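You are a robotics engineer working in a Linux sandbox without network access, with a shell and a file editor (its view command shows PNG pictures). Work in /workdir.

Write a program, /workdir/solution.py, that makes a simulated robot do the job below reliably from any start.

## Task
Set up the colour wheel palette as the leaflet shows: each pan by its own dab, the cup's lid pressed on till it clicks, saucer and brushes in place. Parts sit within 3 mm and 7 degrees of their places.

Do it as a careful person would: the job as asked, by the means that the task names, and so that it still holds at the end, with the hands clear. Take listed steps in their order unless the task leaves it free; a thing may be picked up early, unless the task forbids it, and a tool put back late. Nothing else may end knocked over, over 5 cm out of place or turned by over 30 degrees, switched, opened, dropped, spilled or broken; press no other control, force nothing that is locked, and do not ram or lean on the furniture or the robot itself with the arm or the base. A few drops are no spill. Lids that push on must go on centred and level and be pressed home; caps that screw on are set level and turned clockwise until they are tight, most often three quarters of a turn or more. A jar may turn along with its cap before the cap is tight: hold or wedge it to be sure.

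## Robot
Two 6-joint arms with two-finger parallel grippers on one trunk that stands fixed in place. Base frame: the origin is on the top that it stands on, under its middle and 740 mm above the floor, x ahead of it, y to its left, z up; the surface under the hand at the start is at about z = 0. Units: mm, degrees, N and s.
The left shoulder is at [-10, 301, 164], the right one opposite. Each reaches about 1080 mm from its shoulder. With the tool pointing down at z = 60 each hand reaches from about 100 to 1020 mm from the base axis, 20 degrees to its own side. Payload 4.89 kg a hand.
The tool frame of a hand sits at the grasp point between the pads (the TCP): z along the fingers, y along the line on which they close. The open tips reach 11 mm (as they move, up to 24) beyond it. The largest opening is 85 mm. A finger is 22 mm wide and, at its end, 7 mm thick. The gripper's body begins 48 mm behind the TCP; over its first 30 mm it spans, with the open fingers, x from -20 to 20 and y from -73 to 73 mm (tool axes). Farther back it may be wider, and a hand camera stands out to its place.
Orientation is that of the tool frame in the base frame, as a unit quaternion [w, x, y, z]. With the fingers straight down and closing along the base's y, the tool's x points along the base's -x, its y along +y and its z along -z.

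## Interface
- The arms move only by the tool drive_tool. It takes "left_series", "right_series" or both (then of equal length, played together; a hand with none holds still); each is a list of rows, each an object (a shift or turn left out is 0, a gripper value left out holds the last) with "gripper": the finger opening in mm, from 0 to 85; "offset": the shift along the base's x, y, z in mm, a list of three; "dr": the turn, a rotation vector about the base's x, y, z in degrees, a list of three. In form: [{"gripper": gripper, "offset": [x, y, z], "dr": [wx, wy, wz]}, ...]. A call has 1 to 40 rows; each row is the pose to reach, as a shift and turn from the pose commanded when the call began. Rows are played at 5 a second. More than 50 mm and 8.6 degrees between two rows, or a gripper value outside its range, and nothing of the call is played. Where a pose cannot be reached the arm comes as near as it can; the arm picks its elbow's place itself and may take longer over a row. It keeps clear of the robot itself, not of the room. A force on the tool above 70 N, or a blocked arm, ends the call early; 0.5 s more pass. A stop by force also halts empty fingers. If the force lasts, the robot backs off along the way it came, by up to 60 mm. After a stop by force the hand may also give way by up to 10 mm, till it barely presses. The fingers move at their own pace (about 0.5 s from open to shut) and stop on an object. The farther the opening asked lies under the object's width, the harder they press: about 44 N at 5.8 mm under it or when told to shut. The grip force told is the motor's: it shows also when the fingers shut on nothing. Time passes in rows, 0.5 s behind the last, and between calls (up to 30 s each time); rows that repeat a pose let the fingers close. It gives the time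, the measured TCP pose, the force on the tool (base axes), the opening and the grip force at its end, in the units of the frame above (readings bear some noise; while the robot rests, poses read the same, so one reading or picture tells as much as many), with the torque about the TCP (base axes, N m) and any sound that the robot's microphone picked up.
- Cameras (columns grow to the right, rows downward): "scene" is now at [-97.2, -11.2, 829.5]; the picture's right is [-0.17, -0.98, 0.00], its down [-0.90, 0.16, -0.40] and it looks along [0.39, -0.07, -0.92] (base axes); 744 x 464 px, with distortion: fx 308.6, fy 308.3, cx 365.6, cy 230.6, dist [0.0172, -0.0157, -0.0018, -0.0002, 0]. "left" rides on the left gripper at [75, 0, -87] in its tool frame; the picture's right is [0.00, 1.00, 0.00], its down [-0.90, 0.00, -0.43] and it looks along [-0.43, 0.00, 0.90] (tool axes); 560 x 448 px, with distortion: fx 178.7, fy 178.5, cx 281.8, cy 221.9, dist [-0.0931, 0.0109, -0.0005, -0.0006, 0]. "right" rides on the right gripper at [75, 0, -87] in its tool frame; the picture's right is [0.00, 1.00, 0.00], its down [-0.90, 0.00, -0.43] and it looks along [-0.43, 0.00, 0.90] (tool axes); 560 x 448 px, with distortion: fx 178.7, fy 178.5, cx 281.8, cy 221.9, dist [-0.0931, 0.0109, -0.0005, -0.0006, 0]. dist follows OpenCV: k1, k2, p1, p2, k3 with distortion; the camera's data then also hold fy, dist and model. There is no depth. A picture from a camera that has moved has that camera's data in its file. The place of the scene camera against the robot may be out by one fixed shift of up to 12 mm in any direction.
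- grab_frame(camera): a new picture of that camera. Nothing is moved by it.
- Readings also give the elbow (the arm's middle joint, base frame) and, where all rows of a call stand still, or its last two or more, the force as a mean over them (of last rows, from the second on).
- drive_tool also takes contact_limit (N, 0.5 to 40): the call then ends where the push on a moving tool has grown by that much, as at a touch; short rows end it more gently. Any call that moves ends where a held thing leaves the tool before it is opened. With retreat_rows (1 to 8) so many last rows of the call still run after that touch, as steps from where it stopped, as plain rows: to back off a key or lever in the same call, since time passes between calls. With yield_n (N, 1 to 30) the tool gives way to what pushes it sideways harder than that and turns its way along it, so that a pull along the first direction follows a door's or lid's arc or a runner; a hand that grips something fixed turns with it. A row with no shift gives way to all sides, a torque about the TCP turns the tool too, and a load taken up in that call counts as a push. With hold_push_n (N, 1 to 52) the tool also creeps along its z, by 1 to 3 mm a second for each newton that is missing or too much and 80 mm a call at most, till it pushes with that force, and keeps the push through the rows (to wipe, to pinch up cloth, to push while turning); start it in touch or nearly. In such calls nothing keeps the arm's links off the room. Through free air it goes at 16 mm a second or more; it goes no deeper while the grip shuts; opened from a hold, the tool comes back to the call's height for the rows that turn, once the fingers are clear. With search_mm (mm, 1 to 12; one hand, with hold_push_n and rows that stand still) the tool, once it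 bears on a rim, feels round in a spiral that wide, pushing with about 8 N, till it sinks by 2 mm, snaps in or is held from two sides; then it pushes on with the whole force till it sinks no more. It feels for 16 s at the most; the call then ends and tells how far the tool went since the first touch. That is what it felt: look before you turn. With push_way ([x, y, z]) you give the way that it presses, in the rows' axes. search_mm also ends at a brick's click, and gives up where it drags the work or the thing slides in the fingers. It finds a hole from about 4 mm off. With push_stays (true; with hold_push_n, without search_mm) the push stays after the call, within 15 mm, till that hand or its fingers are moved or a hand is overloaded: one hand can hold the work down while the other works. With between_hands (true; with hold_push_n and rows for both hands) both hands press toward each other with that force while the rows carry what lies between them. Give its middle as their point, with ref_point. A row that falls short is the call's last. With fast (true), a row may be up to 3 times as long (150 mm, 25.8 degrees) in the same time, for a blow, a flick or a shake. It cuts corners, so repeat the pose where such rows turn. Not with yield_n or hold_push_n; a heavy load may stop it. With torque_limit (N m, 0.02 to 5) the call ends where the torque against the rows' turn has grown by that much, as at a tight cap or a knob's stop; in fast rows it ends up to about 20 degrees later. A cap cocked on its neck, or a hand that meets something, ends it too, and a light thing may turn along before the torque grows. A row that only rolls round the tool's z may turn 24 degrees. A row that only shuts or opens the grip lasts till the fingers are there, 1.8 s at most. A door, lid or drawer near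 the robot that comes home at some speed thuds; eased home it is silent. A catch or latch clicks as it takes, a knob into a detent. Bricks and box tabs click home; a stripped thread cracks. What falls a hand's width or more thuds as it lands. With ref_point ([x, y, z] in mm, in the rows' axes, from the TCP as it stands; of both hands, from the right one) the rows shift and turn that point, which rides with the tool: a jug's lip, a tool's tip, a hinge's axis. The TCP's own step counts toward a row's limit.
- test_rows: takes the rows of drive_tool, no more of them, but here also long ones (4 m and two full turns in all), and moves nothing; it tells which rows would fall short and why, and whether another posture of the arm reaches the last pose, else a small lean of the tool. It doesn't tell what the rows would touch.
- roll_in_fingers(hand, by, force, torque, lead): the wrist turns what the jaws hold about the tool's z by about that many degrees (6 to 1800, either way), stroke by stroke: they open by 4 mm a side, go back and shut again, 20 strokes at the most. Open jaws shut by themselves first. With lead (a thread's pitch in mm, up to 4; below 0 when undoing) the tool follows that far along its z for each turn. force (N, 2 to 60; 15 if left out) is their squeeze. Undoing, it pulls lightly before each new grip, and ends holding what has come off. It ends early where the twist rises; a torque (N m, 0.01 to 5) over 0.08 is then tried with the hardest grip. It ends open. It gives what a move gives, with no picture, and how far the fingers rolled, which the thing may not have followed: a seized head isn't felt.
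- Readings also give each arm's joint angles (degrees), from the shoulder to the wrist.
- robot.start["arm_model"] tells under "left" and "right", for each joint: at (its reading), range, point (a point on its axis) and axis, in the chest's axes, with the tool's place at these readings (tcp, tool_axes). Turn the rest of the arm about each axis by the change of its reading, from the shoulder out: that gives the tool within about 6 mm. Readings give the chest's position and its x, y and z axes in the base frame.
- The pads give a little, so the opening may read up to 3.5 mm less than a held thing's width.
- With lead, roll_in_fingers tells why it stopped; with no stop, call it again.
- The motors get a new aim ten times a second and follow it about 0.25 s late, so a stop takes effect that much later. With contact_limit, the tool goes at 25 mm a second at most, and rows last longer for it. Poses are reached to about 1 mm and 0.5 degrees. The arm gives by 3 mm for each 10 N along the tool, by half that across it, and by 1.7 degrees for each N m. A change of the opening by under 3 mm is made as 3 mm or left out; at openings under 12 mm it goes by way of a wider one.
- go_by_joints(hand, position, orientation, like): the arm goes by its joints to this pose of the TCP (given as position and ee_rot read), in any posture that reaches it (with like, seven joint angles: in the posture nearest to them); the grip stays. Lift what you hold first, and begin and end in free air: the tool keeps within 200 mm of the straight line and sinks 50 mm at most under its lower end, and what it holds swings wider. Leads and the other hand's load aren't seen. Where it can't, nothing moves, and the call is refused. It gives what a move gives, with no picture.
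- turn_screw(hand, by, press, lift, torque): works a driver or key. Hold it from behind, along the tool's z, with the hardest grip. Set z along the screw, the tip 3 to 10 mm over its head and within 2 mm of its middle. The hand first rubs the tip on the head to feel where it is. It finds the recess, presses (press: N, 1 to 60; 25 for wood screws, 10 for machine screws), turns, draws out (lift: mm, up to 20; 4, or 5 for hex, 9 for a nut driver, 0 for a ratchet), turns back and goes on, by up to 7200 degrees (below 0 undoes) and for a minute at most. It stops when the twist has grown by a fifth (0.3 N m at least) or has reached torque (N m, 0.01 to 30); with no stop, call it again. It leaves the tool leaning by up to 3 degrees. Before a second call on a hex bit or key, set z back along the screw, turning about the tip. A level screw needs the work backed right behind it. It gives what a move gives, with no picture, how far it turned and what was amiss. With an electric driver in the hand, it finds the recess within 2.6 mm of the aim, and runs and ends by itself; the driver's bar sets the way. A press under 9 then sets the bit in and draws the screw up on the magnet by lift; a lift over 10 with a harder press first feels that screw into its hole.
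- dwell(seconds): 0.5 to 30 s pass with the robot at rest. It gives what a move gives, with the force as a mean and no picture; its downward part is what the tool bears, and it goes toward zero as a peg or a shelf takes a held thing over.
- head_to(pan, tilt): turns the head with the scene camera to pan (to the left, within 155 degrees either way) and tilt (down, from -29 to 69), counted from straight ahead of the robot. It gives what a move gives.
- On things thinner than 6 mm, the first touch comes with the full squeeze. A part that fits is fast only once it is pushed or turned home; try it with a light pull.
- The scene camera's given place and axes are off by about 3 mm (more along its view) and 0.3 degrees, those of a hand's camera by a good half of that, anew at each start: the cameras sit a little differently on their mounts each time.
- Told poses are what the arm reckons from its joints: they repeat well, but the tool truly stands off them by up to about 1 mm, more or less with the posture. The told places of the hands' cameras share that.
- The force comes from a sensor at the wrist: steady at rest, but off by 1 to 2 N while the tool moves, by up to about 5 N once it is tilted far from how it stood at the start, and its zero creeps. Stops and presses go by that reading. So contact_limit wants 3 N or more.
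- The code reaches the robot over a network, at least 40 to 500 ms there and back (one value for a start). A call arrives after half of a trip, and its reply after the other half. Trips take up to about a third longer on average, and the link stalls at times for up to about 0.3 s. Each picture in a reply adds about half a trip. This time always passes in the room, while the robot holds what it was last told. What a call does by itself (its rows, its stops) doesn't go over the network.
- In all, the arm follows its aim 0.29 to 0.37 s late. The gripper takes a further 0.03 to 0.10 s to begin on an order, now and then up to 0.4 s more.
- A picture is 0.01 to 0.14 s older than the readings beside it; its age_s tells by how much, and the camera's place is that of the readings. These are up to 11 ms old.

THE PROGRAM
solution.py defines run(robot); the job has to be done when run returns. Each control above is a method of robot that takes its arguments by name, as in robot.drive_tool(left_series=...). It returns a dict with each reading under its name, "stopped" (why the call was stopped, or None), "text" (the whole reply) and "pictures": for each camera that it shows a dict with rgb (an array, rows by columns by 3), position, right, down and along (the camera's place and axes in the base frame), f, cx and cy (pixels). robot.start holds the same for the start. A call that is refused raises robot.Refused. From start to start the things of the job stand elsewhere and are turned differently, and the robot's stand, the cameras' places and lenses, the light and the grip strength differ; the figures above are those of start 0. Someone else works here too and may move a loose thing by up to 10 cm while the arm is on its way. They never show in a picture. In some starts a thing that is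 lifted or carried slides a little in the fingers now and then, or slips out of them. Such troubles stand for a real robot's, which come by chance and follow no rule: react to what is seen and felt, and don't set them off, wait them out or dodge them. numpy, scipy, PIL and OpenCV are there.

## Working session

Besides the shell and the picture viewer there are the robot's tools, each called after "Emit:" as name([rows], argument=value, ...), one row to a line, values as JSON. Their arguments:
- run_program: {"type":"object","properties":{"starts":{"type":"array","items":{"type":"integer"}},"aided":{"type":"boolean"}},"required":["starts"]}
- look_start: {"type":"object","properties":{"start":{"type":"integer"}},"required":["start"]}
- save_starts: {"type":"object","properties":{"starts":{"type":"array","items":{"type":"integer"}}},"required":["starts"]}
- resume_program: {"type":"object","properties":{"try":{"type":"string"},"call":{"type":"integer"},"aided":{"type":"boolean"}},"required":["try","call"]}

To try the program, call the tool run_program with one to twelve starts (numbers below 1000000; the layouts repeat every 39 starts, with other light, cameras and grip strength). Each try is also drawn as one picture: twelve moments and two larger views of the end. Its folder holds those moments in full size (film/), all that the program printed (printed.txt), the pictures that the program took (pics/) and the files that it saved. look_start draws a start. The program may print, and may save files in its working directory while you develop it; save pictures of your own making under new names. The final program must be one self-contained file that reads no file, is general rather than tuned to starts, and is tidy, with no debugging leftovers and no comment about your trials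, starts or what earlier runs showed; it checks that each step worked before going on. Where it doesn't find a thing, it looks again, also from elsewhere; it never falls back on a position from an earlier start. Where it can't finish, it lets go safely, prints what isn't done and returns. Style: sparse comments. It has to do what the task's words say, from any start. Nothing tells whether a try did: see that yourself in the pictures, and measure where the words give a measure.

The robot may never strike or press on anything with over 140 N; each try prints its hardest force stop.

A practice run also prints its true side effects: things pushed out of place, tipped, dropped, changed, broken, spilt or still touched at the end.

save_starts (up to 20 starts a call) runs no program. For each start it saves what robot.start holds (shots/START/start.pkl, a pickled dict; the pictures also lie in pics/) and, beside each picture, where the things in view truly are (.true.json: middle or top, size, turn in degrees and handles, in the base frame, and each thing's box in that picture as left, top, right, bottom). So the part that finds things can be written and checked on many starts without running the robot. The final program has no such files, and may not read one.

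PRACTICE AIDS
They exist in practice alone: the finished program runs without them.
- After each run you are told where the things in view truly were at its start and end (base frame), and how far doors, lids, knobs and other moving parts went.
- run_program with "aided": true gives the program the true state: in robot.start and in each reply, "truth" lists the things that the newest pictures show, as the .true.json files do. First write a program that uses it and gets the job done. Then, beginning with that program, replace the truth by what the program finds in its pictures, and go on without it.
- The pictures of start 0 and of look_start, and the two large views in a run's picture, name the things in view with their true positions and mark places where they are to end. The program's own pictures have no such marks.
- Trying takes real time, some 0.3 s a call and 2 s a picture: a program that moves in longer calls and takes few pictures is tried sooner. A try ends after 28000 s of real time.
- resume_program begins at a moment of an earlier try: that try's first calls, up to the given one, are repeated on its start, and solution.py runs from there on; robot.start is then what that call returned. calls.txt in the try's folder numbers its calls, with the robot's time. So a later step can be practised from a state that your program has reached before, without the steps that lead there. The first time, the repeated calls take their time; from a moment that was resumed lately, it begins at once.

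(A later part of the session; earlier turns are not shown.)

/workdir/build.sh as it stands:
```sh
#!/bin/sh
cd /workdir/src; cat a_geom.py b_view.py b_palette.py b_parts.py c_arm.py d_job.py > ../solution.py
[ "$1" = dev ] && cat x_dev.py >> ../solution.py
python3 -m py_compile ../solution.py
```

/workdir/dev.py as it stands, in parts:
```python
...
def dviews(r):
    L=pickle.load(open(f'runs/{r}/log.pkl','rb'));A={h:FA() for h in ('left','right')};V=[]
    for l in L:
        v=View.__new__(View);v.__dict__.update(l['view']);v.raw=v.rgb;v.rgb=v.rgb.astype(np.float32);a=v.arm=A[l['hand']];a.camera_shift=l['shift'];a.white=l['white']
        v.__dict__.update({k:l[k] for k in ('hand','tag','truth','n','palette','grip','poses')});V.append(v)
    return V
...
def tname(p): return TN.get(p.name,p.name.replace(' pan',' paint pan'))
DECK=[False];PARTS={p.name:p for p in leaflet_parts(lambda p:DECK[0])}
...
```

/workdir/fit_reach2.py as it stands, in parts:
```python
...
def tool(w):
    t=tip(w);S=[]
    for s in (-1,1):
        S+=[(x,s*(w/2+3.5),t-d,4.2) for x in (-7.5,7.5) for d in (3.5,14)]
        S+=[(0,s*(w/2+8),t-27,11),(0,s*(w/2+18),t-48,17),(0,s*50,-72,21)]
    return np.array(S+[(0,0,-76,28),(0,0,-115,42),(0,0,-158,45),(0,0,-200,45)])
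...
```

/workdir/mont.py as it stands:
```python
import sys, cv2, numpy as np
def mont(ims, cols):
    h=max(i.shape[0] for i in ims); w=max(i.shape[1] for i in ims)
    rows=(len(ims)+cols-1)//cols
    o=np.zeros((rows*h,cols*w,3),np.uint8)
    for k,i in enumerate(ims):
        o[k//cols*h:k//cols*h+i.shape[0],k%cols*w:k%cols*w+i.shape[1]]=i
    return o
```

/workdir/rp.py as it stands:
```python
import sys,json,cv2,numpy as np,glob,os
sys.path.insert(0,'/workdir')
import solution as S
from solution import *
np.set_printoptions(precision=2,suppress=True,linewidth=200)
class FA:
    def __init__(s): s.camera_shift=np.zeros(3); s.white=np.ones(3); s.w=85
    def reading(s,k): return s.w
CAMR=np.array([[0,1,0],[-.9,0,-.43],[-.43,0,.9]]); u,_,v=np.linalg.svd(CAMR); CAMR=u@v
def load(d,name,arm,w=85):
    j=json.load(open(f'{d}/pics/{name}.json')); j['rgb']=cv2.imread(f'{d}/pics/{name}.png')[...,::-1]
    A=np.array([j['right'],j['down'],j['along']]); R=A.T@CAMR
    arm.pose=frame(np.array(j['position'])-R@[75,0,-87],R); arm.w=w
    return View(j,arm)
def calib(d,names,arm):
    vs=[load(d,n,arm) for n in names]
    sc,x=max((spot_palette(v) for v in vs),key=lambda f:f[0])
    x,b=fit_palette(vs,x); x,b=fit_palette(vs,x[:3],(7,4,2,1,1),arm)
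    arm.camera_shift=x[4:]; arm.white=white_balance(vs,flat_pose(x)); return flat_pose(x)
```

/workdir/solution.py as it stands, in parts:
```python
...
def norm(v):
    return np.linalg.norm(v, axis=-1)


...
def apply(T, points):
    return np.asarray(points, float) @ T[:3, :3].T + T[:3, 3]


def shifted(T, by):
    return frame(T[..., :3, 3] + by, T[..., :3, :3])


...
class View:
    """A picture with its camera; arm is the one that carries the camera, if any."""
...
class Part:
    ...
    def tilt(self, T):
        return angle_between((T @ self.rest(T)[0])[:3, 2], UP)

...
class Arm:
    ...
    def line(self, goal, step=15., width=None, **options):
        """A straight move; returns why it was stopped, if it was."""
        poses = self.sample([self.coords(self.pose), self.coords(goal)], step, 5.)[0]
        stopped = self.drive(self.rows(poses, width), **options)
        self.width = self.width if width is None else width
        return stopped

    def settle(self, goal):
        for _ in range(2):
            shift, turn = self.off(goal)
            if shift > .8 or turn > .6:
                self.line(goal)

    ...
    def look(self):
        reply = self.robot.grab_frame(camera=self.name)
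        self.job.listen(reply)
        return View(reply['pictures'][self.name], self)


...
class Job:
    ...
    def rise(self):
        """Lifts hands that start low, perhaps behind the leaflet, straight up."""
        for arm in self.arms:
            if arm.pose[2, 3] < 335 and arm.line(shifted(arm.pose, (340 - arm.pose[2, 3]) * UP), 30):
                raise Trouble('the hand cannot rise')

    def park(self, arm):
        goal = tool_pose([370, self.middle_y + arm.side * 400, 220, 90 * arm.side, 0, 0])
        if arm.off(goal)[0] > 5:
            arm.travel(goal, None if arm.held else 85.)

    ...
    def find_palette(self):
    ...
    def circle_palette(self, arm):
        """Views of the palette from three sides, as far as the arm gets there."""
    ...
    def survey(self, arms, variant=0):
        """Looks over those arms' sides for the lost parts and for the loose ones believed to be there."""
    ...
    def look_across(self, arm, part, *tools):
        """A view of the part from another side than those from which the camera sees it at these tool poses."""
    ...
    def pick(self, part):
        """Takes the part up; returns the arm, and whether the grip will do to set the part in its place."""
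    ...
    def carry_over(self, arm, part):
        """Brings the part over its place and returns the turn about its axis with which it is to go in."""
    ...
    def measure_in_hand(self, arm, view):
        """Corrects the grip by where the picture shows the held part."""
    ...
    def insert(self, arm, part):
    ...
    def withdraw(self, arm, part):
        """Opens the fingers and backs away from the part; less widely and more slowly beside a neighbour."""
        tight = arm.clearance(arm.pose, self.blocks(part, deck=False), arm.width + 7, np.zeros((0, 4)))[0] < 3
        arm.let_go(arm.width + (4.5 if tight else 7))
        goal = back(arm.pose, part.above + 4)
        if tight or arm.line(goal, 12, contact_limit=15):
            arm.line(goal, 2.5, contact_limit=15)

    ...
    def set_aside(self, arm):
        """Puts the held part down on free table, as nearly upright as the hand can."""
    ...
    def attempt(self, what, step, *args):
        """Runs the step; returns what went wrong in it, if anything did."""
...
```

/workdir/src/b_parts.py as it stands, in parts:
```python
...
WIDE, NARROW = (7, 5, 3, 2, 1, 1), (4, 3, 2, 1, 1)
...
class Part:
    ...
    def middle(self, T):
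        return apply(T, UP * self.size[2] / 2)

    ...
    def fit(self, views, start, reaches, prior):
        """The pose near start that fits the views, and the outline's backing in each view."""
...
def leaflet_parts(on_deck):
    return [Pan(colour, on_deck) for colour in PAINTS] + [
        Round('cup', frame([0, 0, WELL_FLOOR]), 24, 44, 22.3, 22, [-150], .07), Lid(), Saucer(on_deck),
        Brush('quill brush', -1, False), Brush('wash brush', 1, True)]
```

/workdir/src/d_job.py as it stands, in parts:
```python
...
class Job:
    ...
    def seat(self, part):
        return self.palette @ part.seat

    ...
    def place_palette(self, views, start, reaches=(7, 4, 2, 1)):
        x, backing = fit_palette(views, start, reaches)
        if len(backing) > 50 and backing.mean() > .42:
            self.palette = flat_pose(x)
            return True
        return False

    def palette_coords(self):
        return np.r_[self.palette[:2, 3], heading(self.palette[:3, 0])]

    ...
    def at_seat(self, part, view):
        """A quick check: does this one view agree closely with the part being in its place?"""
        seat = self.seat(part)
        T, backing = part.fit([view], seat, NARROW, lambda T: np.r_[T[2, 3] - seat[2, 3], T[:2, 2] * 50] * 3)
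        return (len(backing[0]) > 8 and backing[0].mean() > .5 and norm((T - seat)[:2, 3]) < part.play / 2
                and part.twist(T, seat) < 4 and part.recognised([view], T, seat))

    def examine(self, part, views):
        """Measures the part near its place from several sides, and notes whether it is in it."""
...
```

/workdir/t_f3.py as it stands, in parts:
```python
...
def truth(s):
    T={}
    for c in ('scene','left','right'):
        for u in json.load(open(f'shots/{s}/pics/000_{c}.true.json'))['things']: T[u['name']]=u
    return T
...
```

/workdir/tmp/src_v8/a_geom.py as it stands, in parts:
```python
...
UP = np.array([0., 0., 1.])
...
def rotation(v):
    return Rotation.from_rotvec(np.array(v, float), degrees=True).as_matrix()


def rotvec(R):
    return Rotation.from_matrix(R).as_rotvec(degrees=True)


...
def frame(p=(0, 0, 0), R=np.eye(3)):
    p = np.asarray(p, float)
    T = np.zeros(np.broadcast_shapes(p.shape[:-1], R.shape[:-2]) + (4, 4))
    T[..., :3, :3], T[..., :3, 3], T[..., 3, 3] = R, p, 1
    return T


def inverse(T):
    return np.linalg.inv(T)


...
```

```bash
cd /workdir && cat t_seat.py | head -40; cat > t_cock.py <<'E'
from rp import *
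import warnings; warnings.simplefilter('ignore')
d='runs/070_start42923'
fs=sorted([os.path.basename(f)[:-4] for f in glob.glob(d+'/pics/*.png')],key=lambda f:int(f.split('_')[0]))[3:]
R=FA(); pal=calib(d,[f for f in fs if 'right' in f][1:4],R); L=FA(); calib(d,[f for f in fs if 'left' in f][2:5],L)
print(R.camera_shift,L.camera_shift)
j=Job.__new__(Job); j.parts=leaflet_parts(j.on_deck); j.palette=pal
p=[p for p in j.parts if p.name=='brown pan'][0]
def show(views,p=p):
    j.place_palette(views,j.palette_coords()); seat=j.seat(p)
    axis,height=UP,p.middle(seat)[2]
    for fr in (.01,.7,3):
        T,b=p.fit(views,seat,WIDE,lambda T: np.r_[(p.middle(T)[2]-height)/8,T[:2,:3]@axis/fr])
        D=inverse(seat)@T
        print('  fr',fr,p.middle(D)-UP*8,rotvec(D[:3,:3]),np.array([x.mean() for x in b]),np.concatenate(b).mean().round(3))
    for ro in (-16,16):
        st=seat@frame([0,0,3],rotation([ro,0,0]))
        T,b=p.fit(views,st,NARROW,lambda T: np.r_[(p.middle(T)[2]-height)/8,T[:2,:3]@axis/.7])
        D=inverse(seat)@T
        print('  ro',ro,p.middle(D)-UP*8,rotvec(D[:3,:3]),np.array([x.mean() for x in b]),np.concatenate(b).mean().round(3))
    j.examine(p,views); print(' done',p.done,p.lost,[j.at_seat(p,v) for v in views])
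show([load(d,'485_right',R,41),load(d,'488_right',R,41)])
print([f for f in fs][-8:])
show([load(d,n+'_right',R) for n in ('636','640','643')])
show([load(d,n+'_left',L,60) for n in ('499','516','536','553')])
E
python3 t_cock.py
```

```text
from dev import *
from multiprocessing import Pool
DECK[0]=True
def one(r):
    V=dviews(r[5:]);out=[]
    for name,p in PARTS.items():
        if not isinstance(p,Pan): continue
        for c in [v for v in V if v.tag=='confirm '+name]:
            u=c.truth[tname(p)];S=c.palette@p.seat;m=p.middle(S)
            if norm(m-u['centre'])>6: continue
            O=[v for v in V if v.n>c.n and norm(v.origin-m)<230 and v.sample(apply(S,p.solid))[1].all() and v.grip is None and angle_between(v.origin-m,UP)<50
               and norm(np.array(v.truth[tname(p)]['centre'])-u['centre'])<1.1 and v.truth[tname(p)]['tilt']==u['tilt'] and angle_between(v.origin-m,c.origin-m)>25 and v.hand==c.hand]
            O=sorted(O,key=lambda v:norm(v.origin-m))
            for k in (1,2):
                if len(O)<k: continue
                W=[c]+O[:k];x,_=fit_palette(W,np.r_[c.palette[:2,3],heading(c.palette[:3,0])]);S=flat_pose(x)@p.seat
                T,b=p.measure(W,S);F,bf=p.fit(W,S,WIDE,lambda T:np.r_[(p.middle(T)[2]-17)/8,T[:2,2]/.7])
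                G,bg=p.fit(W,S,NARROW,lambda T:np.r_[(T[2,3]-S[2,3])*3,T[:2,2]*150])
                out.append((r[5:],name,k,u['tilt'],*(p.middle(T)-p.middle(S)),p.tilt(T),(p.middle(F)-p.middle(S))[2],p.tilt(F),np.concatenate(bf).mean(),np.concatenate(bg).mean(),norm((G-S)[:2,3])))
    return out
if __name__=='__main__':
    with Pool(2) as P: R=sum(P.map(one,sorted(glob.glob('runs/019_*')+glob.glob('runs/021_*'))),[])
    pickle.dump(R,open('tmp/seat.pkl','wb'))
[ 0.38 -0.26 -1.62] [-2.68  1.28  0.98]
  fr 0.01 [-0.18  0.42  0.15] [-0.02  0.04  0.21] [0.6  0.87] 0.753
  fr 0.7 [-0.09 -1.35  2.71] [-17.76  -0.22   0.38] [0.67 0.85] 0.768
  fr 3 [-0.1  -1.36  2.74] [-17.95  -0.2    0.39] [0.68 0.85] 0.77
  ro -16 [-0.11 -1.36  2.71] [-17.71  -0.16   0.35] [0.67 0.85] 0.768
  ro 16 [-0.29 -5.3   2.53] [-3.03  0.48 -0.67] [0.5  0.45] 0.471
 done True False [np.True_, np.True_]
['612_right', '617_right', '626_right', '631_right', '636_right', '640_right', '643_right', '646_right']
  fr 0.01 [-0.61  1.21  3.98] [-0.01  0.02 -0.08] [0.57 0.77 0.75] 0.71
  fr 0.7 [-0.99 -0.19  0.92] [-12.79  10.04   1.22] [0.42 0.88 0.86] 0.752
  fr 3 [-1.01 -0.23  0.87] [-13.18  10.2    1.18] [0.42 0.88 0.86] 0.751
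  ro -16 [-0.55 -0.23 -1.07] [-12.35  10.26   0.97] [0.51 0.88 0.87] 0.777
  ro 16 [-1.04 -5.68  1.86] [-8.87 12.53  0.6 ] [0.37 0.46 0.4 ] 0.419
 done False False [np.False_, np.True_, np.True_]
  fr 0.01 [-0.36  0.52  2.7 ] [-0.02 -0.03  0.2 ] [0.6  0.55 0.82 0.39] 0.577
  fr 0.7 [-0.6  -1.92  3.37] [-20.95  -1.87  -0.5 ] [0.7  0.75 0.7  0.74] 0.724
  fr 3 [-0.6  -1.93  3.38] [-21.03  -1.84  -0.51] [0.7  0.76 0.7  0.74] 0.724
  ro -16 [-0.53  2.16  1.95] [-20.34  -1.91  -0.03] [0.57 0.31 0.31 0.49] 0.428
  ro 16 [0.02 0.03 2.87] [-0.   -5.99  2.63] [0.33 0.47 0.62 0.66] 0.516
 done False False [np.False_, np.True_, np.True_, np.True_]
```

```bash
cd /workdir && cp solution.py tmp/solution_v12.py && cp -r src tmp/src_v12 && cat dev.py | head -40 && cat > src/x_cock.py <<'E'


def cockwork(s):
    rng=np.random.default_rng(int(abs(s.robot.start['left_position'][1])*10))
    s.find_palette();s.rise();s.survey(s.arms)
    for part in s.parts[:12]:
        def step():
            if part.lost: return
            arm,direct=s.pick(part)
            if not direct: return s.set_aside(arm)
            turn=s.carry_over(arm,part);view=arm.look();s.place_palette([view],s.palette_coords());s.measure_in_hand(arm,view)
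            off=np.zeros(3);off[int(rng.random()<.7)]=rng.choice([-1,1])*rng.uniform(1.3,3.6)
            goal=s.seat(part)@frame(off)@turn@arm.grip
            arm.settle(shifted(goal,(part.depth+6)*UP))
            arm.line(shifted(goal,-4*UP),1.5,contact_limit=7)
            s.withdraw(arm,part)
            part.pose=s.seat(part);part.done=True
            s.confirm_look(arm,part)
        s.attempt(part.name,step)
    s.attempt('r',s.review_look)
    TR=s.robot.TR
    print({k[:5]:v['tilt'] for k,v in TR.items() if 'pan' in k})
def cl(s,arm,part):
    views=[arm.look()]
    for _ in range(3): views+=s.look_across(arm,part,*(v.tool for v in views))
def rl(s):
    arm=min(s.arms,key=lambda arm:norm((arm.pose-s.palette)[:2,3]));s.park(arm.other)
    for tall in (False,True):
        for b in s.parts[15:]: b.done=tall
        s.circle_palette(arm)
Job.confirm_look=cl;Job.review_look=rl
Job.work=cockwork
E
./build.sh dev && cat src/x_cock.py >> solution.py && python3 -m py_compile solution.py
mkdir -p tmp/v12 && cp tmp/solution_v12.py tmp/v12/solution.py
cat > t_neg.py <<'E'
import sys; sys.path.insert(0,'/workdir/tmp/v12')
import solution as S0
from rp import *
import warnings,pickle; warnings.simplefilter('ignore')
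from multiprocessing import Pool
def one(d):
  try:
    fs=sorted([os.path.basename(f)[:-4] for f in glob.glob(d+'/pics/*.png')],key=lambda f:int(f.split('_')[0]))[3:]
    A={};pal=None;tmp=FA();J={}
    for f in fs:
        if 'scene' in f: continue
        j=json.load(open(f'{d}/pics/{f}.json'));Ax=np.array([j['right'],j['down'],j['along']]);R=Ax.T@CAMR
        J[f]=frame(np.array(j['position'])-R@[75,0,-87],R)
    fs=list(J)
    for h in ('left','right'):
        A[h]=FA(); pal=calib(d,[f for f in fs if h in f and abs(J[f][2,3]-125)<2][:3],A[h])
    j=Job.__new__(Job); j.parts=leaflet_parts(j.on_deck); j.palette=pal; out=[]
    for p in j.parts[:12]:
        m=p.middle(j.seat(p))
        ks=[k for k,f in enumerate(fs[:-1]) if norm(apply(J[f],[0,0,28])-m)<17 and J[f][2,3]<75]
        if not ks: continue
        k=ks[-1];h=fs[k].split('_')[1]
        if h not in fs[k+1]: continue
        w=41 if abs(J[fs[k]][:3,1]@j.seat(p)[:3,0])>.7 else 29
        W=[load(d,fs[k],A[h],w),load(d,fs[k+1],A[h],max(w,40))]
        if not j.place_palette(W,j.palette_coords()): continue
        out.append(dict(d=d,name=p.name,files=[(fs[k],w),(fs[k+1],max(w,40))],pal=j.palette,shift=A[h].camera_shift,white=A[h].white))
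    rev=[f for f in fs if abs(J[f][2,3]-205)<2][-3:]
    if len(rev)==3 and len({f.split('_')[1] for f in rev})==1:
        h=rev[0].split('_')[1];W=[load(d,f,A[h]) for f in rev]
        if j.place_palette(W,j.palette_coords()):
            out.append(dict(d=d,name='review',files=[(f,85) for f in rev],pal=j.palette,shift=A[h].camera_shift,white=A[h].white))
    return out
  except Exception as e: print(d,e);return []
if __name__=='__main__':
    ds=sorted(d for r in ('064','065','066','067','069','070') for d in glob.glob(f'runs/{r}_start*'))
    with Pool(2) as P: R=sum(P.map(one,ds),[])
    pickle.dump(R,open('tmp/neg.pkl','wb'));print(len(ds),len(R))
E
nproc; nohup python3 t_neg.py > tmp/neg.log 2>&1 &
```

```text
import glob,pickle,sys,time
for f in ['a_geom','b_view','b_palette','b_parts','c_arm','d_job']: exec(compile(open(f'src/{f}.py').read(),f,'exec'))
from mont import mont
np.set_printoptions(precision=2,suppress=True,linewidth=200)
class FA: pass
def dviews(r):
    L=pickle.load(open(f'runs/{r}/log.pkl','rb'));A={h:FA() for h in ('left','right')};V=[]
    for l in L:
        v=View.__new__(View);v.__dict__.update(l['view']);v.raw=v.rgb;v.rgb=v.rgb.astype(np.float32);a=v.arm=A[l['hand']];a.camera_shift=l['shift'];a.white=l['white']
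        v.__dict__.update({k:l[k] for k in ('hand','tag','truth','n','palette','grip','poses')});V.append(v)
    return V
TN={'cup':'water cup','lid':'splash lid','saucer':'glazed saucer'}
def tname(p): return TN.get(p.name,p.name.replace(' pan',' paint pan'))
DECK=[False];PARTS={p.name:p for p in leaflet_parts(lambda p:DECK[0])}
def crop(v,c3,draw=(),W=250,mm=90,label=''):
    c=v.project(np.array([c3],float))[0];w=int(mm*v.scale(np.array(c3,float)));k=W/w
    im=cv2.resize(cv2.getRectSubPix(v.raw,(w,w),tuple(map(float,c))),(W,W),interpolation=cv2.INTER_CUBIC)
    for col,P in draw:
        for p in v.project(P): cv2.circle(im,tuple(map(int,((p-c+w/2)*k-.5).round())),1,col,-1)
    cv2.putText(im,label or f'{v.n} {v.tag[:14]}',(3,12),0,.4,(0,0,255));return im
def save(ims,cols,f='tmp/a.png'): cv2.imwrite(f,mont(ims,cols)[...,::-1])
2
```

Emit:
run_program(starts=[42923,42900,42914,42918,39013,39009], aided=true)

```text
start 42923: the program ran to its end; ended at 623 s after 441 calls; force stops 0; side effects: none; picture: runs/071_start42923/film.png
truly, at the start (base frame, mm): colour wheel palette middle [311.0, -19.0, 18.0], turned -90.0 degrees; blue paint pan middle [195.0, 349.0, 14.0], turned -71.0 degrees; orange paint pan middle [203.0, 284.0, 14.0], turned -68.0 degrees; black paint pan middle [175.0, 221.0, 12.0], turned -22.0 degrees; green paint pan middle [284.0, 363.0, 14.0], turned -148.0 degrees; pink paint pan middle [258.0, 273.0, 14.0], turned 133.0 degrees; grey paint pan middle [286.0, 200.0, 14.0], turned 0.0 degrees; red paint pan middle [204.0, -218.0, 14.0], turned 59.0 degrees; teal paint pan middle [217.0, -320.0, 14.0], turned -12.0 degrees; brown paint pan middle [217.0, -371.0, 14.0], turned 162.0 degrees; yellow paint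 pan middle [267.0, -241.0, 14.0], turned 109.0 degrees; purple paint pan middle [315.0, -313.0, 14.0], turned 146.0 degrees; beige paint pan middle [321.0, -428.0, 13.0], turned 52.0 degrees; wash brush middle [362.0, -332.0, 76.0], turned -90.0 degrees; quill brush middle [362.0, -394.0, 76.0], turned -90.0 degrees; water cup middle [349.0, 216.0, 28.0], turned 13.0 degrees
truly, at the end (base frame, mm): colour wheel palette middle [311.0, -19.0, 18.0], turned -90.0 degrees; blue paint pan middle [251.0, -65.0, 20.0], turned 30.0 degrees; orange paint pan middle [373.0, -67.0, 17.0], turned -30.0 degrees; black paint pan middle [346.0, 30.0, 20.0], turned -121.0 degrees; green paint pan middle [248.0, 5.0, 17.0], turned 150.0 degrees; pink paint pan middle [355.0, 297.0, 14.0], turned 137.0 degrees; grey paint pan middle [373.0, 4.0, 17.0], turned -150.0 degrees; red paint pan middle [345.0, -94.0, 20.0], turned -60.0 degrees; teal paint pan middle [239.0, -31.0, 20.0], turned -4.0 degrees; brown paint pan middle [312.0, 41.0, 20.0], turned -90.0 degrees; yellow paint pan middle [383.0, -32.0, 17.0], turned 179.0 degrees; purple paint pan middle [489.0, -461.0, 8.0], turned 150.0 degrees; beige paint pan middle [274.0, 31.0, 20.0], turned 119.0 degrees; wash brush middle [362.0, -332.0, 76.0], turned -90.0 degrees; quill brush middle [362.0, -394.0, 76.0], turned -90.0 degrees; water cup middle [349.0, 216.0, 28.0], turned 13.0 degrees
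pink pan: it is not where it was
{'blue ': 12, 'orang': 0, 'black': 11, 'green': 0, 'pink ': 0, 'grey ': 0, 'red p': 20, 'teal ': 19, 'brown': 19, 'yello': 0, 'purpl': 0, 'beige': 20}
Not done: purple pan, pink pan, cup, lid, saucer

start 42900: the program ran to its end; ended at 519 s after 444 calls; force stops 0; side effects: none; picture: runs/071_start42900/film.png
truly, at the start (base frame, mm): colour wheel palette middle [226.0, -9.0, 18.0], turned -1.0 degrees; blue paint pan middle [203.0, 404.0, 12.0], turned 172.0 degrees; orange paint pan middle [178.0, 287.0, 12.0], turned -69.0 degrees; black paint pan middle [188.0, 211.0, 14.0], turned -74.0 degrees; green paint pan middle [260.0, 332.0, 14.0], turned -49.0 degrees; pink paint pan middle [314.0, 292.0, 14.0], turned -154.0 degrees; grey paint pan middle [307.0, 163.0, 8.0], turned -5.0 degrees; red paint pan middle [215.0, -206.0, 11.0], turned 0.0 degrees; yellow paint pan middle [301.0, -208.0, 12.0], turned 101.0 degrees; purple paint pan middle [246.0, -331.0, 14.0], turned -68.0 degrees; beige paint pan middle [293.0, -437.0, 11.0], turned 168.0 degrees; wash brush middle [362.0, -332.0, 76.0], turned -90.0 degrees; quill brush middle [362.0, -394.0, 76.0], turned -90.0 degrees; water cup middle [412.0, 261.0, 27.0], turned -38.0 degrees; glazed saucer middle [376.0, -267.0, 15.0], turned 77.0 degrees; splash lid middle [376.0, 356.0, 12.0], turned -171.0 degrees
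truly, at the end (base frame, mm): colour wheel palette middle [226.0, -9.0, 18.0], turned -1.0 degrees; blue paint pan middle [491.0, 420.0, 8.0], turned -177.0 degrees; orange paint pan middle [276.0, 52.0, 20.0], turned -121.0 degrees; black paint pan middle [178.0, 31.0, 20.0], turned -30.0 degrees; green paint pan middle [200.0, -71.0, 17.0], turned 59.0 degrees; pink paint pan middle [310.0, -9.0, 20.0], turned 179.0 degrees; grey paint pan middle [204.0, 55.0, 20.0], turned -59.0 degrees; red paint pan middle [301.0, 26.0, 20.0], turned 29.0 degrees; teal paint pan middle [235.0, -81.0, 20.0], turned -91.0 degrees; brown paint pan middle [166.0, -3.0, 21.0], turned -2.0 degrees; yellow paint pan middle [239.0, 63.0, 17.0], turned 89.0 degrees; purple paint pan middle [300.0, -45.0, 20.0], turned -31.0 degrees; beige paint pan middle [175.0, -43.0, 20.0], turned -152.0 degrees; wash brush middle [362.0, -332.0, 76.0], turned -90.0 degrees; quill brush middle [362.0, -394.0, 76.0], turned -90.0 degrees; water cup middle [412.0, 261.0, 27.0], turned -38.0 degrees
{'blue ': 0, 'orang': 20, 'black': 23, 'green': 0, 'pink ': 19, 'grey ': 20, 'red p': 19, 'yello': 0, 'purpl': 20, 'beige': 20, 'teal ': 20, 'brown': 27, 'pan b': 0}
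Not done: blue pan, cup, lid, saucer

start 42914: the program ran to its end; ended at 566 s after 463 calls; force stops 0; side effects: none; picture: runs/071_start42914/film.png
truly, at the start (base frame, mm): colour wheel palette middle [316.0, -13.0, 18.0], turned -86.0 degrees; blue paint pan middle [206.0, 312.0, 14.0], turned 16.0 degrees; orange paint pan middle [209.0, 273.0, 14.0], turned 5.0 degrees; black paint pan middle [200.0, 209.0, 14.0], turned 51.0 degrees; green paint pan middle [297.0, 396.0, 11.0], turned 93.0 degrees; pink paint pan middle [262.0, 289.0, 14.0], turned 91.0 degrees; grey paint pan middle [254.0, 182.0, 14.0], turned -168.0 degrees; red paint pan middle [173.0, -264.0, 12.0], turned 48.0 degrees; brown paint pan middle [228.0, -414.0, 14.0], turned -156.0 degrees; yellow paint pan middle [257.0, -287.0, 14.0], turned -127.0 degrees; purple paint pan middle [248.0, -362.0, 14.0], turned 32.0 degrees; beige paint pan middle [340.0, -438.0, 11.0], turned -38.0 degrees; wash brush middle [362.0, -332.0, 76.0], turned -90.0 degrees; quill brush middle [362.0, -394.0, 76.0], turned -90.0 degrees; water cup middle [350.0, 235.0, 28.0], turned -138.0 degrees; glazed saucer middle [392.0, -263.0, 15.0], turned 115.0 degrees
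truly, at the end (base frame, mm): colour wheel palette middle [316.0, -13.0, 18.0], turned -86.0 degrees; blue paint pan middle [258.0, -64.0, 20.0], turned -148.0 degrees; orange paint pan middle [380.0, -56.0, 20.0], turned -28.0 degrees; black paint pan middle [349.0, 39.0, 20.0], turned 65.0 degrees; green paint pan middle [252.0, 6.0, 17.0], turned 154.0 degrees; pink paint pan middle [321.0, -97.0, 20.0], turned 93.0 degrees; grey paint pan middle [378.0, 16.0, 20.0], turned -148.0 degrees; red paint pan middle [356.0, -85.0, 20.0], turned 124.0 degrees; teal paint pan middle [245.0, -30.0, 20.0], turned 4.0 degrees; brown paint pan middle [311.0, 47.0, 20.0], turned 93.0 degrees; yellow paint pan middle [386.0, -20.0, 20.0], turned -176.0 degrees; purple paint pan middle [284.0, -90.0, 17.0], turned 64.0 degrees; beige paint pan middle [277.0, 35.0, 17.0], turned -56.0 degrees; wash brush middle [362.0, -332.0, 76.0], turned -90.0 degrees; quill brush middle [362.0, -394.0, 76.0], turned -90.0 degrees; water cup middle [350.0, 235.0, 28.0], turned -138.0 degrees
{'blue ': 12, 'orang': 11, 'black': 19, 'green': 0, 'pink ': 19, 'grey ': 12, 'red p': 19, 'brown': 19, 'yello': 12, 'purpl': 0, 'beige': 0, 'teal ': 18, 'pan b': 0}
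Not done: cup, lid, saucer

start 42918: the program ran to its end; ended at 523 s after 418 calls; force stops 0; side effects: none; picture: runs/071_start42918/film.png
truly, at the start (base frame, mm): colour wheel palette middle [261.0, 6.0, 18.0], turned -5.0 degrees; blue paint pan middle [191.0, 328.0, 14.0], turned 172.0 degrees; orange paint pan middle [214.0, 275.0, 14.0], turned 5.0 degrees; black paint pan middle [243.0, 224.0, 14.0], turned -84.0 degrees; green paint pan middle [270.0, 388.0, 13.0], turned 93.0 degrees; pink paint pan middle [268.0, 317.0, 14.0], turned 79.0 degrees; grey paint pan middle [330.0, 170.0, 12.0], turned -177.0 degrees; red paint pan middle [182.0, -229.0, 11.0], turned -140.0 degrees; teal paint pan middle [246.0, -297.0, 14.0], turned -69.0 degrees; yellow paint pan middle [315.0, -255.0, 14.0], turned 39.0 degrees; purple paint pan middle [335.0, -326.0, 14.0], turned 83.0 degrees; beige paint pan middle [353.0, -430.0, 11.0], turned 176.0 degrees; wash brush middle [373.0, -326.0, 76.0], turned -91.0 degrees; quill brush middle [372.0, -388.0, 76.0], turned -91.0 degrees; water cup middle [379.0, 253.0, 28.0], turned 99.0 degrees; glazed saucer middle [387.0, -230.0, 15.0], turned 120.0 degrees
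truly, at the end (base frame, mm): colour wheel palette middle [261.0, 6.0, 18.0], turned -5.0 degrees; blue paint pan middle [302.0, -59.0, 20.0], turned 115.0 degrees; orange paint pan middle [312.0, 65.0, 20.0], turned -125.0 degrees; black paint pan middle [214.0, 47.0, 20.0], turned -35.0 degrees; green paint pan middle [490.0, 435.0, 8.0], turned 59.0 degrees; pink paint pan middle [347.0, -1.0, 20.0], turned 175.0 degrees; grey paint pan middle [242.0, 71.0, 20.0], turned 115.0 degrees; red paint pan middle [338.0, 35.0, 17.0], turned -155.0 degrees; teal paint pan middle [265.0, -67.0, 20.0], turned -94.0 degrees; brown paint pan middle [489.0, -426.0, 8.0], turned 29.0 degrees; yellow paint pan middle [279.0, 79.0, 20.0], turned 83.0 degrees; purple paint pan middle [335.0, -326.0, 14.0], turned 82.0 degrees; beige paint pan middle [207.0, -25.0, 20.0], turned -156.0 degrees; wash brush middle [373.0, -326.0, 76.0], turned -91.0 degrees; quill brush middle [372.0, -388.0, 76.0], turned -91.0 degrees; water cup middle [379.0, 253.0, 28.0], turned 99.0 degrees
purple pan: the grip missed (38.8 mm)
{'blue ': 11, 'orang': 21, 'black': 20, 'green': 0, 'pink ': 12, 'grey ': 19, 'red p': 0, 'teal ': 20, 'yello': 12, 'purpl': 0, 'beige': 20, 'brown': 0}
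Not done: purple pan, green pan, brown pan, cup, lid, saucer

start 39013: the program ran to its end; ended at 513 s after 427 calls; force stops 0; side effects: none; picture: runs/071_start39013/film.png
truly, at the start (base frame, mm): colour wheel palette middle [309.0, -22.0, 18.0], turned -95.0 degrees; orange paint pan middle [187.0, 299.0, 14.0], turned -69.0 degrees; black paint pan middle [221.0, 213.0, 14.0], turned 13.0 degrees; green paint pan middle [298.0, 367.0, 14.0], turned 112.0 degrees; pink paint pan middle [290.0, 282.0, 14.0], turned 0.0 degrees; grey paint pan middle [294.0, 184.0, 14.0], turned -19.0 degrees; red paint pan middle [234.0, -246.0, 14.0], turned -139.0 degrees; teal paint pan middle [233.0, -308.0, 14.0], turned -10.0 degrees; brown paint pan middle [226.0, -398.0, 14.0], turned 130.0 degrees; yellow paint pan middle [287.0, -252.0, 14.0], turned -8.0 degrees; purple paint pan middle [307.0, -343.0, 14.0], turned -122.0 degrees; beige paint pan middle [334.0, -438.0, 12.0], turned 130.0 degrees; wash brush middle [362.0, -332.0, 76.0], turned -90.0 degrees; quill brush middle [362.0, -394.0, 76.0], turned -90.0 degrees; water cup middle [366.0, 215.0, 28.0], turned -89.0 degrees; glazed saucer middle [349.0, -280.0, 15.0], turned 96.0 degrees
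truly, at the end (base frame, mm): colour wheel palette middle [309.0, -22.0, 18.0], turned -95.0 degrees; blue paint pan middle [172.0, 388.0, 12.0], turned -170.0 degrees; orange paint pan middle [365.0, -74.0, 20.0], turned -37.0 degrees; black paint pan middle [351.0, 27.0, 20.0], turned 53.0 degrees; green paint pan middle [250.0, 9.0, 20.0], turned 145.0 degrees; pink paint pan middle [299.0, -106.0, 20.0], turned -95.0 degrees; grey paint pan middle [374.0, -1.0, 23.0], turned 25.0 degrees; red paint pan middle [339.0, -99.0, 17.0], turned -66.0 degrees; teal paint pan middle [233.0, -308.0, 14.0], turned -10.0 degrees; brown paint pan middle [314.0, 38.0, 20.0], turned -97.0 degrees; yellow paint pan middle [380.0, -41.0, 20.0], turned -4.0 degrees; purple paint pan middle [267.0, -93.0, 17.0], turned -125.0 degrees; beige paint pan middle [279.0, 29.0, 20.0], turned 115.0 degrees; wash brush middle [362.0, -332.0, 76.0], turned -90.0 degrees; quill brush middle [362.0, -394.0, 76.0], turned -90.0 degrees; water cup middle [366.0, 215.0, 28.0], turned -89.0 degrees
blue pan: stopped while lifting
teal pan: the hand stopped short of the grip
{'orang': 12, 'black': 12, 'green': 21, 'pink ': 21, 'grey ': 0, 'red p': 0, 'teal ': 0, 'brown': 19, 'yello': 19, 'purpl': 0, 'beige': 12, 'blue ': 167}
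Not done: blue pan, teal pan, cup, lid, saucer

start 39009: the program ran to its end; ended at 603 s after 441 calls; force stops 0; side effects: none; picture: runs/071_start39009/film.png
truly, at the start (base frame, mm): colour wheel palette middle [244.0, -31.0, 18.0], turned 13.0 degrees; blue paint pan middle [180.0, 366.0, 14.0], turned -101.0 degrees; orange paint pan middle [223.0, 282.0, 14.0], turned -35.0 degrees; black paint pan middle [222.0, 203.0, 14.0], turned 98.0 degrees; green paint pan middle [275.0, 370.0, 14.0], turned -11.0 degrees; pink paint pan middle [277.0, 302.0, 14.0], turned 0.0 degrees; grey paint pan middle [283.0, 255.0, 14.0], turned 5.0 degrees; red paint pan middle [174.0, -221.0, 12.0], turned -29.0 degrees; teal paint pan middle [174.0, -344.0, 12.0], turned 39.0 degrees; brown paint pan middle [185.0, -405.0, 14.0], turned 53.0 degrees; yellow paint pan middle [338.0, -264.0, 14.0], turned -45.0 degrees; purple paint pan middle [271.0, -325.0, 14.0], turned 107.0 degrees; beige paint pan middle [288.0, -439.0, 11.0], turned -59.0 degrees; wash brush middle [362.0, -332.0, 76.0], turned -90.0 degrees; quill brush middle [362.0, -394.0, 76.0], turned -90.0 degrees; water cup middle [359.0, 271.0, 28.0], turned -16.0 degrees
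truly, at the end (base frame, mm): colour wheel palette middle [244.0, -31.0, 18.0], turned 13.0 degrees; blue paint pan middle [302.0, -79.0, 20.0], turned 133.0 degrees; orange paint pan middle [275.0, 40.0, 17.0], turned -107.0 degrees; black paint pan middle [184.0, -8.0, 20.0], turned 165.0 degrees; green paint pan middle [235.0, -98.0, 20.0], turned 72.0 degrees; pink paint pan middle [325.0, -11.0, 20.0], turned 13.0 degrees; grey paint pan middle [205.0, 23.0, 20.0], turned -44.0 degrees; red paint pan middle [307.0, 21.0, 17.0], turned 43.0 degrees; teal paint pan middle [271.0, -97.0, 20.0], turned 104.0 degrees; brown paint pan middle [487.0, -460.0, 8.0], turned 30.0 degrees; yellow paint pan middle [236.0, 41.0, 20.0], turned 102.0 degrees; purple paint pan middle [324.0, -48.0, 20.0], turned 164.0 degrees; beige paint pan middle [201.0, -77.0, 20.0], turned 42.0 degrees; wash brush middle [362.0, -332.0, 76.0], turned -90.0 degrees; quill brush middle [362.0, -394.0, 76.0], turned -90.0 degrees; water cup middle [359.0, 271.0, 28.0], turned -16.0 degrees
{'blue ': 12, 'orang': 0, 'black': 11, 'green': 19, 'pink ': 19, 'grey ': 19, 'red p': 0, 'teal ': 12, 'brown': 0, 'yello': 22, 'purpl': 20, 'beige': 21, 'pan b': 0}
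Not done: brown pan, cup, lid, saucer
```

```bash
cd /workdir && ./build.sh && md5sum solution.py && cat tmp/neg.log; cat > t_ck.py <<'E'
from dev import *
import json,warnings; warnings.simplefilter('ignore')
from multiprocessing import Pool
DECK[0]=True
CAMR=np.array([[0,1,0],[-.9,0,-.43],[-.43,0,.9]]); u,_,v=np.linalg.svd(CAMR); CAMR=u@v
class FB:
    def reading(s,k): return s.w
def load(d,name,w,shift,white):
    arm=FB();arm.camera_shift=shift;arm.white=white
    j=json.load(open(f'{d}/pics/{name}.json')); j['rgb']=cv2.imread(f'{d}/pics/{name}.png')[...,::-1]
    A=np.array([j['right'],j['down'],j['along']]); R=A.T@CAMR
    arm.pose=frame(np.array(j['position'])-R@[75,0,-87],R); arm.w=w
    return View(j,arm)
def job(pal):
    j=Job.__new__(Job); j.parts=leaflet_parts(j.on_deck); j.palette=pal; return j
def feats(j,p,W):
    seat=j.seat(p);h=p.middle(seat)[2];o={}
    for k,fr in (('L',.01),('F',.7)):
        T,b=p.fit(W,seat,WIDE,lambda T: np.r_[(p.middle(T)[2]-h)/8,T[:2,2]/fr])
        D=inverse(seat)@T;o[k]=dict(d=p.middle(D)-UP*8,tilt=p.tilt(T),rv=rotvec(D[:3,:3]),b=np.mean(np.concatenate([[0]]+b)))
    j.examine(p,W);o['done']=bool(p.done);o['lost']=bool(p.lost);return o
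def pos(r):
    V=dviews(r[5:]);out=[];truth=V[-1].truth
    j=job(V[-1].palette)
    for p in j.parts[:12]:
        u=truth.get(tname(p))
        if not u or norm(p.middle(j.seat(p))-u['centre'])>9: continue
        m=p.middle(j.seat(p))
        ks=[k for k,v in enumerate(V) if v.tag=='confirm_look '+p.name or v.tag=='confirm '+p.name]
        if not ks: continue
        k=ks[0];W=[V[k]]+[v for v in V[k+1:k+4] if v.tag=='look_across '+p.name]
        for n in (2,3,4):
            if len(W)<n: break
            j.place_palette(W[:n],j.palette_coords());u=W[-1].truth[tname(p)]
            out.append(dict(r=r,name=p.name,n=n,tilt=u['tilt'],z=u['centre'][2],**feats(j,p,W[:n])))
        W=[v for v in V if v.tag.startswith('circle') and abs(v.tool[2,3]-205)<3][-3:]
        j.place_palette(W,j.palette_coords());u=truth[tname(p)]
        out.append(dict(r=r,name=p.name,n='rev',tilt=u['tilt'],z=u['centre'][2],at=[bool(j.at_seat(p,v)) for v in W],**feats(j,p,W)))
    return out
def neg(e):
    W=[load(e['d'],f,w,e['shift'],e['white']) for f,w in e['files']];j=job(e['pal']);out=[]
    for p in j.parts[:12]:
        if e['name'] in (p.name,'review'):
            bad=e['d'].endswith('42923') and p.name=='brown pan'
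            out.append(dict(r=e['d'],name=p.name,n='rev' if e['name']=='review' else 2,tilt=19*bad,z=17+3*bad,files=e['files'],**feats(j,p,W)))
    return out
if __name__=='__main__':
    with Pool(2) as P:
        A=sum(P.map(pos,sorted(glob.glob('runs/071_*'))),[]);pickle.dump(A,open('tmp/ck_pos.pkl','wb'));print(len(A),flush=True)
        B=sum(P.map(neg,pickle.load(open('tmp/neg.pkl','rb'))),[]);pickle.dump(B,open('tmp/ck_neg.pkl','wb'));print(len(B))
E
time OMP_NUM_THREADS=1 python3 t_ck.py
```

```text
c73111de2c02ccc3c7697ce491ddde4c  solution.py
60 60
252
720
real	1m34.052s
user	2m55.128s
sys	0m1.165s
```

```bash
cd /workdir && sed -i 's/\[0,0,28\])-m)<17 and J\[f\]\[2,3\]<75/[0,0,50])-m)<17 and J[f][2,3]<80/' t_neg.py && OMP_NUM_THREADS=1 python3 t_neg.py && OMP_NUM_THREADS=1 python3 t_ck.py && cat > t_ck2.py <<'E'
import pickle,numpy as np
np.set_printoptions(precision=1,suppress=True,linewidth=200)
A=pickle.load(open('tmp/ck_pos.pkl','rb'));B=pickle.load(open('tmp/ck_neg.pkl','rb'))
def line(e): return f"{e['r'][5:]} {e['name']:11} n={e['n']} true {e['tilt']} | L {e['L']['d']} {e['L']['b']:.2f} | F {e['F']['d']} t{e['F']['tilt']:.0f} {e['F']['b']:.2f} done {e['done']} {e.get('at','')}"
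for n in (2,3,4,'rev'):
    P=[e for e in A+B if e['n']==n and e['z']>18.5];N=[e for e in A+B if e['n']==n and e['z']<18.5]
    print('== n',n,'cocked',len(P),'accepted',sum(e['done'] for e in P),'seated',len(N),'rejected',sum(not e['done'] for e in N))
    for e in P:
        if e['done']: print('  MISS',line(e))
    for nm,S in (('cocked',P),('seated',N)):
        t=np.array([e['F']['tilt'] for e in S]);z=np.array([e['F']['d'][2] for e in S])
        q=[0,5,25,50,75,95,99,100]
        print(' ',nm,'tilt',np.percentile(t,q),'z',np.percentile(z,q),'z+t/5',np.percentile(z+t/5,q))
print('review at_seat passes of cocked',sum(any(e['at']) for e in A if e['n']=='rev' and e['z']>18.5))
E
python3 t_ck2.py
```

```text
60 779
252
1439
== n 2 cocked 51 accepted 2 seated 731 rejected 11
  MISS 071_start39009 beige pan   n=2 true 21 | L [0.2 0.9 2.1] 0.55 | F [-0.1 -0.6  1. ] t17 0.50 done True 
  MISS 070_start42923 brown pan   n=2 true 19 | L [-0.2  0.4  0.1] 0.75 | F [-0.1 -1.3  2.7] t18 0.76 done True 
  cocked tilt [ 0.3  8.6 13.3 19.6 22.  25.3 31.2 35. ] z [1.  2.2 2.5 2.8 3.1 4.4 5.3 5.6] z+t/5 [ 4.3  4.8  5.9  6.5  7.3  8.5 10.5 11.3]
  seated tilt [ 0.1  0.7  1.7  2.8  4.6  8.5 12.6 18.4] z [-5.2 -1.  -0.4 -0.1  0.2  0.9  3.   3.7] z+t/5 [-4.8 -0.5  0.1  0.5  1.   2.2  5.4  6.7]
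== n 3 cocked 50 accepted 0 seated 13 rejected 0
  cocked tilt [ 1.2 10.8 13.3 19.8 22.3 25.6 31.6 34.6] z [1.8 2.1 2.6 2.8 3.2 4.  5.  5.6] z+t/5 [ 4.1  4.7  5.8  6.5  7.4  8.1 10.2 11.2]
  seated tilt [1.  1.1 2.1 3.1 3.4 5.4 5.5 5.5] z [-0.7 -0.5 -0.2  0.   0.1  0.2  0.3  0.3] z+t/5 [-0.2 -0.1  0.2  0.5  1.   1.2  1.3  1.3]
== n 4 cocked 50 accepted 0 seated 13 rejected 0
  cocked tilt [ 1.2 11.4 13.1 20.  22.1 25.4 32.1 35.4] z [1.8 2.1 2.6 2.8 3.2 3.7 5.  5.7] z+t/5 [ 4.2  4.8  6.1  6.6  7.3  8.1 10.4 11.4]
  seated tilt [1.  1.  1.3 2.1 3.4 4.5 5.  5.1] z [-0.7 -0.5 -0.2 -0.1 -0.   0.2  0.3  0.3] z+t/5 [-0.3 -0.2 -0.1  0.3  0.6  1.1  1.2  1.2]
== n rev cocked 50 accepted 7 seated 733 rejected 208
  MISS 071_start39009 yellow pan  n=rev true 22 | L [ 1.3 -1.5 -0.9] 0.79 | F [-0.3 -1.2  0.3] t10 0.83 done True [False, False, False]
  MISS 071_start39009 grey pan    n=rev true 19 | L [ 0.3 -1.9 -0.7] 0.69 | F [ 0.7  0.  -0.9] t20 0.71 done True [False, False, False]
  MISS 071_start39009 black pan   n=rev true 11 | L [ 1.4  0.4 -0.6] 0.87 | F [1.1 1.4 1.3] t13 0.76 done True [True, True, False]
  MISS 071_start39013 beige pan   n=rev true 12 | L [ 0.4 -1.3 -3.1] 0.63 | F [-0.5 -1.  -2.4] t7 0.63 done True [True, False, False]
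  MISS 071_start42918 yellow pan  n=rev true 12 | L [ 1.6 -0.2  1.7] 0.81 | F [ 1.8 -0.7  1.3] t4 0.81 done True [False, False, False]
  MISS 071_start42918 pink pan    n=rev true 12 | L [1.6 0.1 1.2] 0.71 | F [0.9 0.1 2.2] t4 0.71 done True [True, False, False]
  MISS 071_start42918 beige pan   n=rev true 20 | L [-0.1  1.6  1.1] 0.70 | F [-0.4  1.9  1. ] t4 0.71 done True [False, False, True]
  cocked tilt [ 1.4  4.3 12.8 15.3 20.1 27.4 31.2 32.4] z [-5.9 -4.5 -2.4 -1.   0.6  2.   3.6  4.7] z+t/5 [-4.3 -1.1  1.2  2.5  3.4  5.   6.3  7.5]
  seated tilt [ 0.2  1.7  3.2  4.7  6.5 11.  16.6 25.1] z [-8.3 -6.  -3.8 -2.2 -0.8  3.7  6.9  9. ] z+t/5 [-7.9 -5.1 -2.9 -1.3  0.2  5.8  9.1 12. ]
review at_seat passes of cocked 29
```

```bash
cd /workdir && cat > t_ck3.py <<'E'
exec(open('t_ck2.py').read().split('for n in')[0])
s=lambda e:e['F']['d'][2]+e['F']['tilt']/5
N=[e for e in A+B if e['n']==2 and e['z']<18.5]
D=[e for e in N if s(e)>3.1 or e['F']['tilt']>11 or not e['done']]
print(len(D),'of',len(N))
for e in D: print(line(e),e.get('files',''))
print()
for n in (3,4):
  P=[e for e in A if e['n']==n and e['z']>18.5]
  print(n,np.sort([100*(e['F']['b']-e['L']['b']) for e in P]).round())
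  for e in P:
    if e['F']['b']-e['L']['b']<.06: print(line(e))
E
python3 t_ck3.py
```

```text
24 of 731
064_start27303 blue pan    n=2 true 0 | L [-0.1  0.1  0.4] 0.85 | F [1.1 0.2 3.2] t13 0.87 done True  [('216_left', 29), ('220_left', 40)]
064_start27306 blue pan    n=2 true 0 | L [ 0.  -0.2  0.2] 0.83 | F [ 1.2 -0.2  3.4] t13 0.80 done True  [('181_left', 29), ('184_left', 40)]
064_start27308 orange pan  n=2 true 0 | L [-0.4  0.1  0.6] 0.75 | F [ 0.7 -0.   3.2] t12 0.76 done True  [('107_left', 29), ('110_left', 40)]
064_start27320 grey pan    n=2 true 0 | L [-0.3 -0.   0.2] 0.66 | F [-0.4 -0.9  1.1] t10 0.76 done False  [('390_left', 41), ('393_left', 41)]
064_start27329 orange pan  n=2 true 0 | L [-0.1  0.3  1.1] 0.68 | F [1.2 0.6 3.7] t13 0.70 done True  [('107_left', 29), ('110_left', 40)]
064_start27333 red pan     n=2 true 0 | L [-0.3  0.2 -0.2] 0.82 | F [1.  0.3 2.9] t14 0.85 done True  [('076_right', 29), ('080_right', 40)]
064_start27333 orange pan  n=2 true 0 | L [-0.3 -0.4  0.1] 0.78 | F [ 0.6 -1.4  2.2] t10 0.70 done True  [('109_left', 29), ('112_left', 40)]
064_start27333 pink pan    n=2 true 0 | L [ 0.4  0.3 -0.1] 0.74 | F [1.4 1.1 2. ] t9 0.63 done True  [('238_left', 29), ('242_left', 40)]
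065_start19537 beige pan   n=2 true 0 | L [-0.1  0.2  0.3] 0.47 | F [-0.2 -1.1 -0.2] t12 0.54 done False  [('294_right', 41), ('297_right', 41)]
066_start31202 brown pan   n=2 true 0 | L [ 0.4 -0.4 -0.7] 0.80 | F [ 1.3 -0.4  1.6] t10 0.83 done True  [('628_right', 29), ('631_right', 40)]
066_start31207 teal pan    n=2 true 0 | L [ 2.2 -3.6 -5.3] 0.72 | F [ 2.1 -3.8 -5.2] t2 0.73 done False  [('383_right', 41), ('389_right', 41)]
066_start31215 blue pan    n=2 true 0 | L [-0.2  0.3  0.6] 0.84 | F [0.9 0.2 3.3] t13 0.86 done True  [('173_left', 29), ('177_left', 40)]
066_start31215 grey pan    n=2 true 0 | L [-0.   0.2  0.2] 0.62 | F [ 0.2 -0.7  1.5] t12 0.69 done False  [('355_left', 41), ('358_left', 41)]
067_start35118 pink pan    n=2 true 0 | L [ 0.1 -0.2 -1.9] 0.58 | F [ 0.4  0.7 -0.8] t13 0.71 done False  [('258_left', 41), ('262_left', 41)]
067_start35125 yellow pan  n=2 true 0 | L [-0.  -0.  -1.2] 0.74 | F [-0.1  0.9  0. ] t11 0.83 done False  [('139_right', 41), ('142_right', 41)]
069_start39002 brown pan   n=2 true 0 | L [ 0.1 -0.4 -0.7] 0.71 | F [ 1.6 -0.3  3. ] t18 0.74 done True  [('416_right', 29), ('419_right', 40)]
069_start39009 grey pan    n=2 true 0 | L [-0.1  0.5 -0.2] 0.76 | F [-0.   0.5 -0.3] t2 0.78 done False  [('389_left', 29), ('392_left', 40)]
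069_start39021 orange pan  n=2 true 0 | L [ 0.4 -0.7  0.5] 0.79 | F [ 1.5 -0.5  3.3] t13 0.81 done True  [('112_left', 29), ('115_left', 40)]
069_start39021 blue pan    n=2 true 0 | L [0.1 0.  0.5] 0.81 | F [ 1.1 -0.2  2.8] t11 0.84 done False  [('189_left', 29), ('194_left', 40)]
069_start39030 blue pan    n=2 true 0 | L [ 0.  -0.5  0.9] 0.77 | F [ 0.7 -0.7  2.2] t6 0.84 done False  [('203_left', 29), ('207_left', 40)]
069_start39034 red pan     n=2 true 0 | L [ 0.3 -0.3 -0.7] 0.65 | F [0.1 1.4 0.7] t16 0.71 done False  [('068_right', 29), ('072_right', 40)]
069_start39034 orange pan  n=2 true 0 | L [-0.3 -0.   0.8] 0.80 | F [ 0.6 -0.   3. ] t10 0.82 done True  [('115_left', 29), ('118_left', 40)]
070_start42911 beige pan   n=2 true 0 | L [-0.7 -0.5  0.4] 0.77 | F [ 0.4 -0.6  2.9] t11 0.77 done True  [('276_right', 29), ('279_right', 40)]
070_start42926 blue pan    n=2 true 0 | L [ 0.5  0.3 -0.2] 0.70 | F [ 0.4 -0.9  0.3] t12 0.87 done False  [('181_left', 41), ('184_left', 41)]

3 [ 0.  3.  6.  7.  8.  9.  9.  9. 10. 10. 10. 11. 13. 14. 14. 15. 16. 16. 16. 16. 16. 17. 17. 17. 18. 19. 20. 20. 21. 21. 22. 22. 22. 22. 23. 23. 23. 24. 25. 26. 26. 27. 27. 28. 30. 30. 31. 32. 33.
 33.]
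071_start39013 grey pan    n=3 true 0 | L [1.7 2.4 5.6] 0.75 | F [1.8 2.3 5.6] t1 0.75 done False 
071_start42900 orange pan  n=3 true 20 | L [0.  0.8 3.8] 0.74 | F [ 0.4 -1.   3.1] t17 0.77 done False 
4 [ 0.  9. 10. 11. 12. 12. 13. 13. 14. 14. 15. 15. 15. 16. 17. 17. 17. 18. 18. 18. 19. 19. 19. 20. 20. 20. 20. 20. 21. 21. 22. 22. 22. 22. 22. 24. 25. 26. 26. 27. 27. 28. 28. 29. 29. 30. 31. 33. 37.
 43.]
071_start39013 grey pan    n=4 true 0 | L [1.8 2.4 5.6] 0.74 | F [1.8 2.3 5.7] t1 0.74 done False 
```

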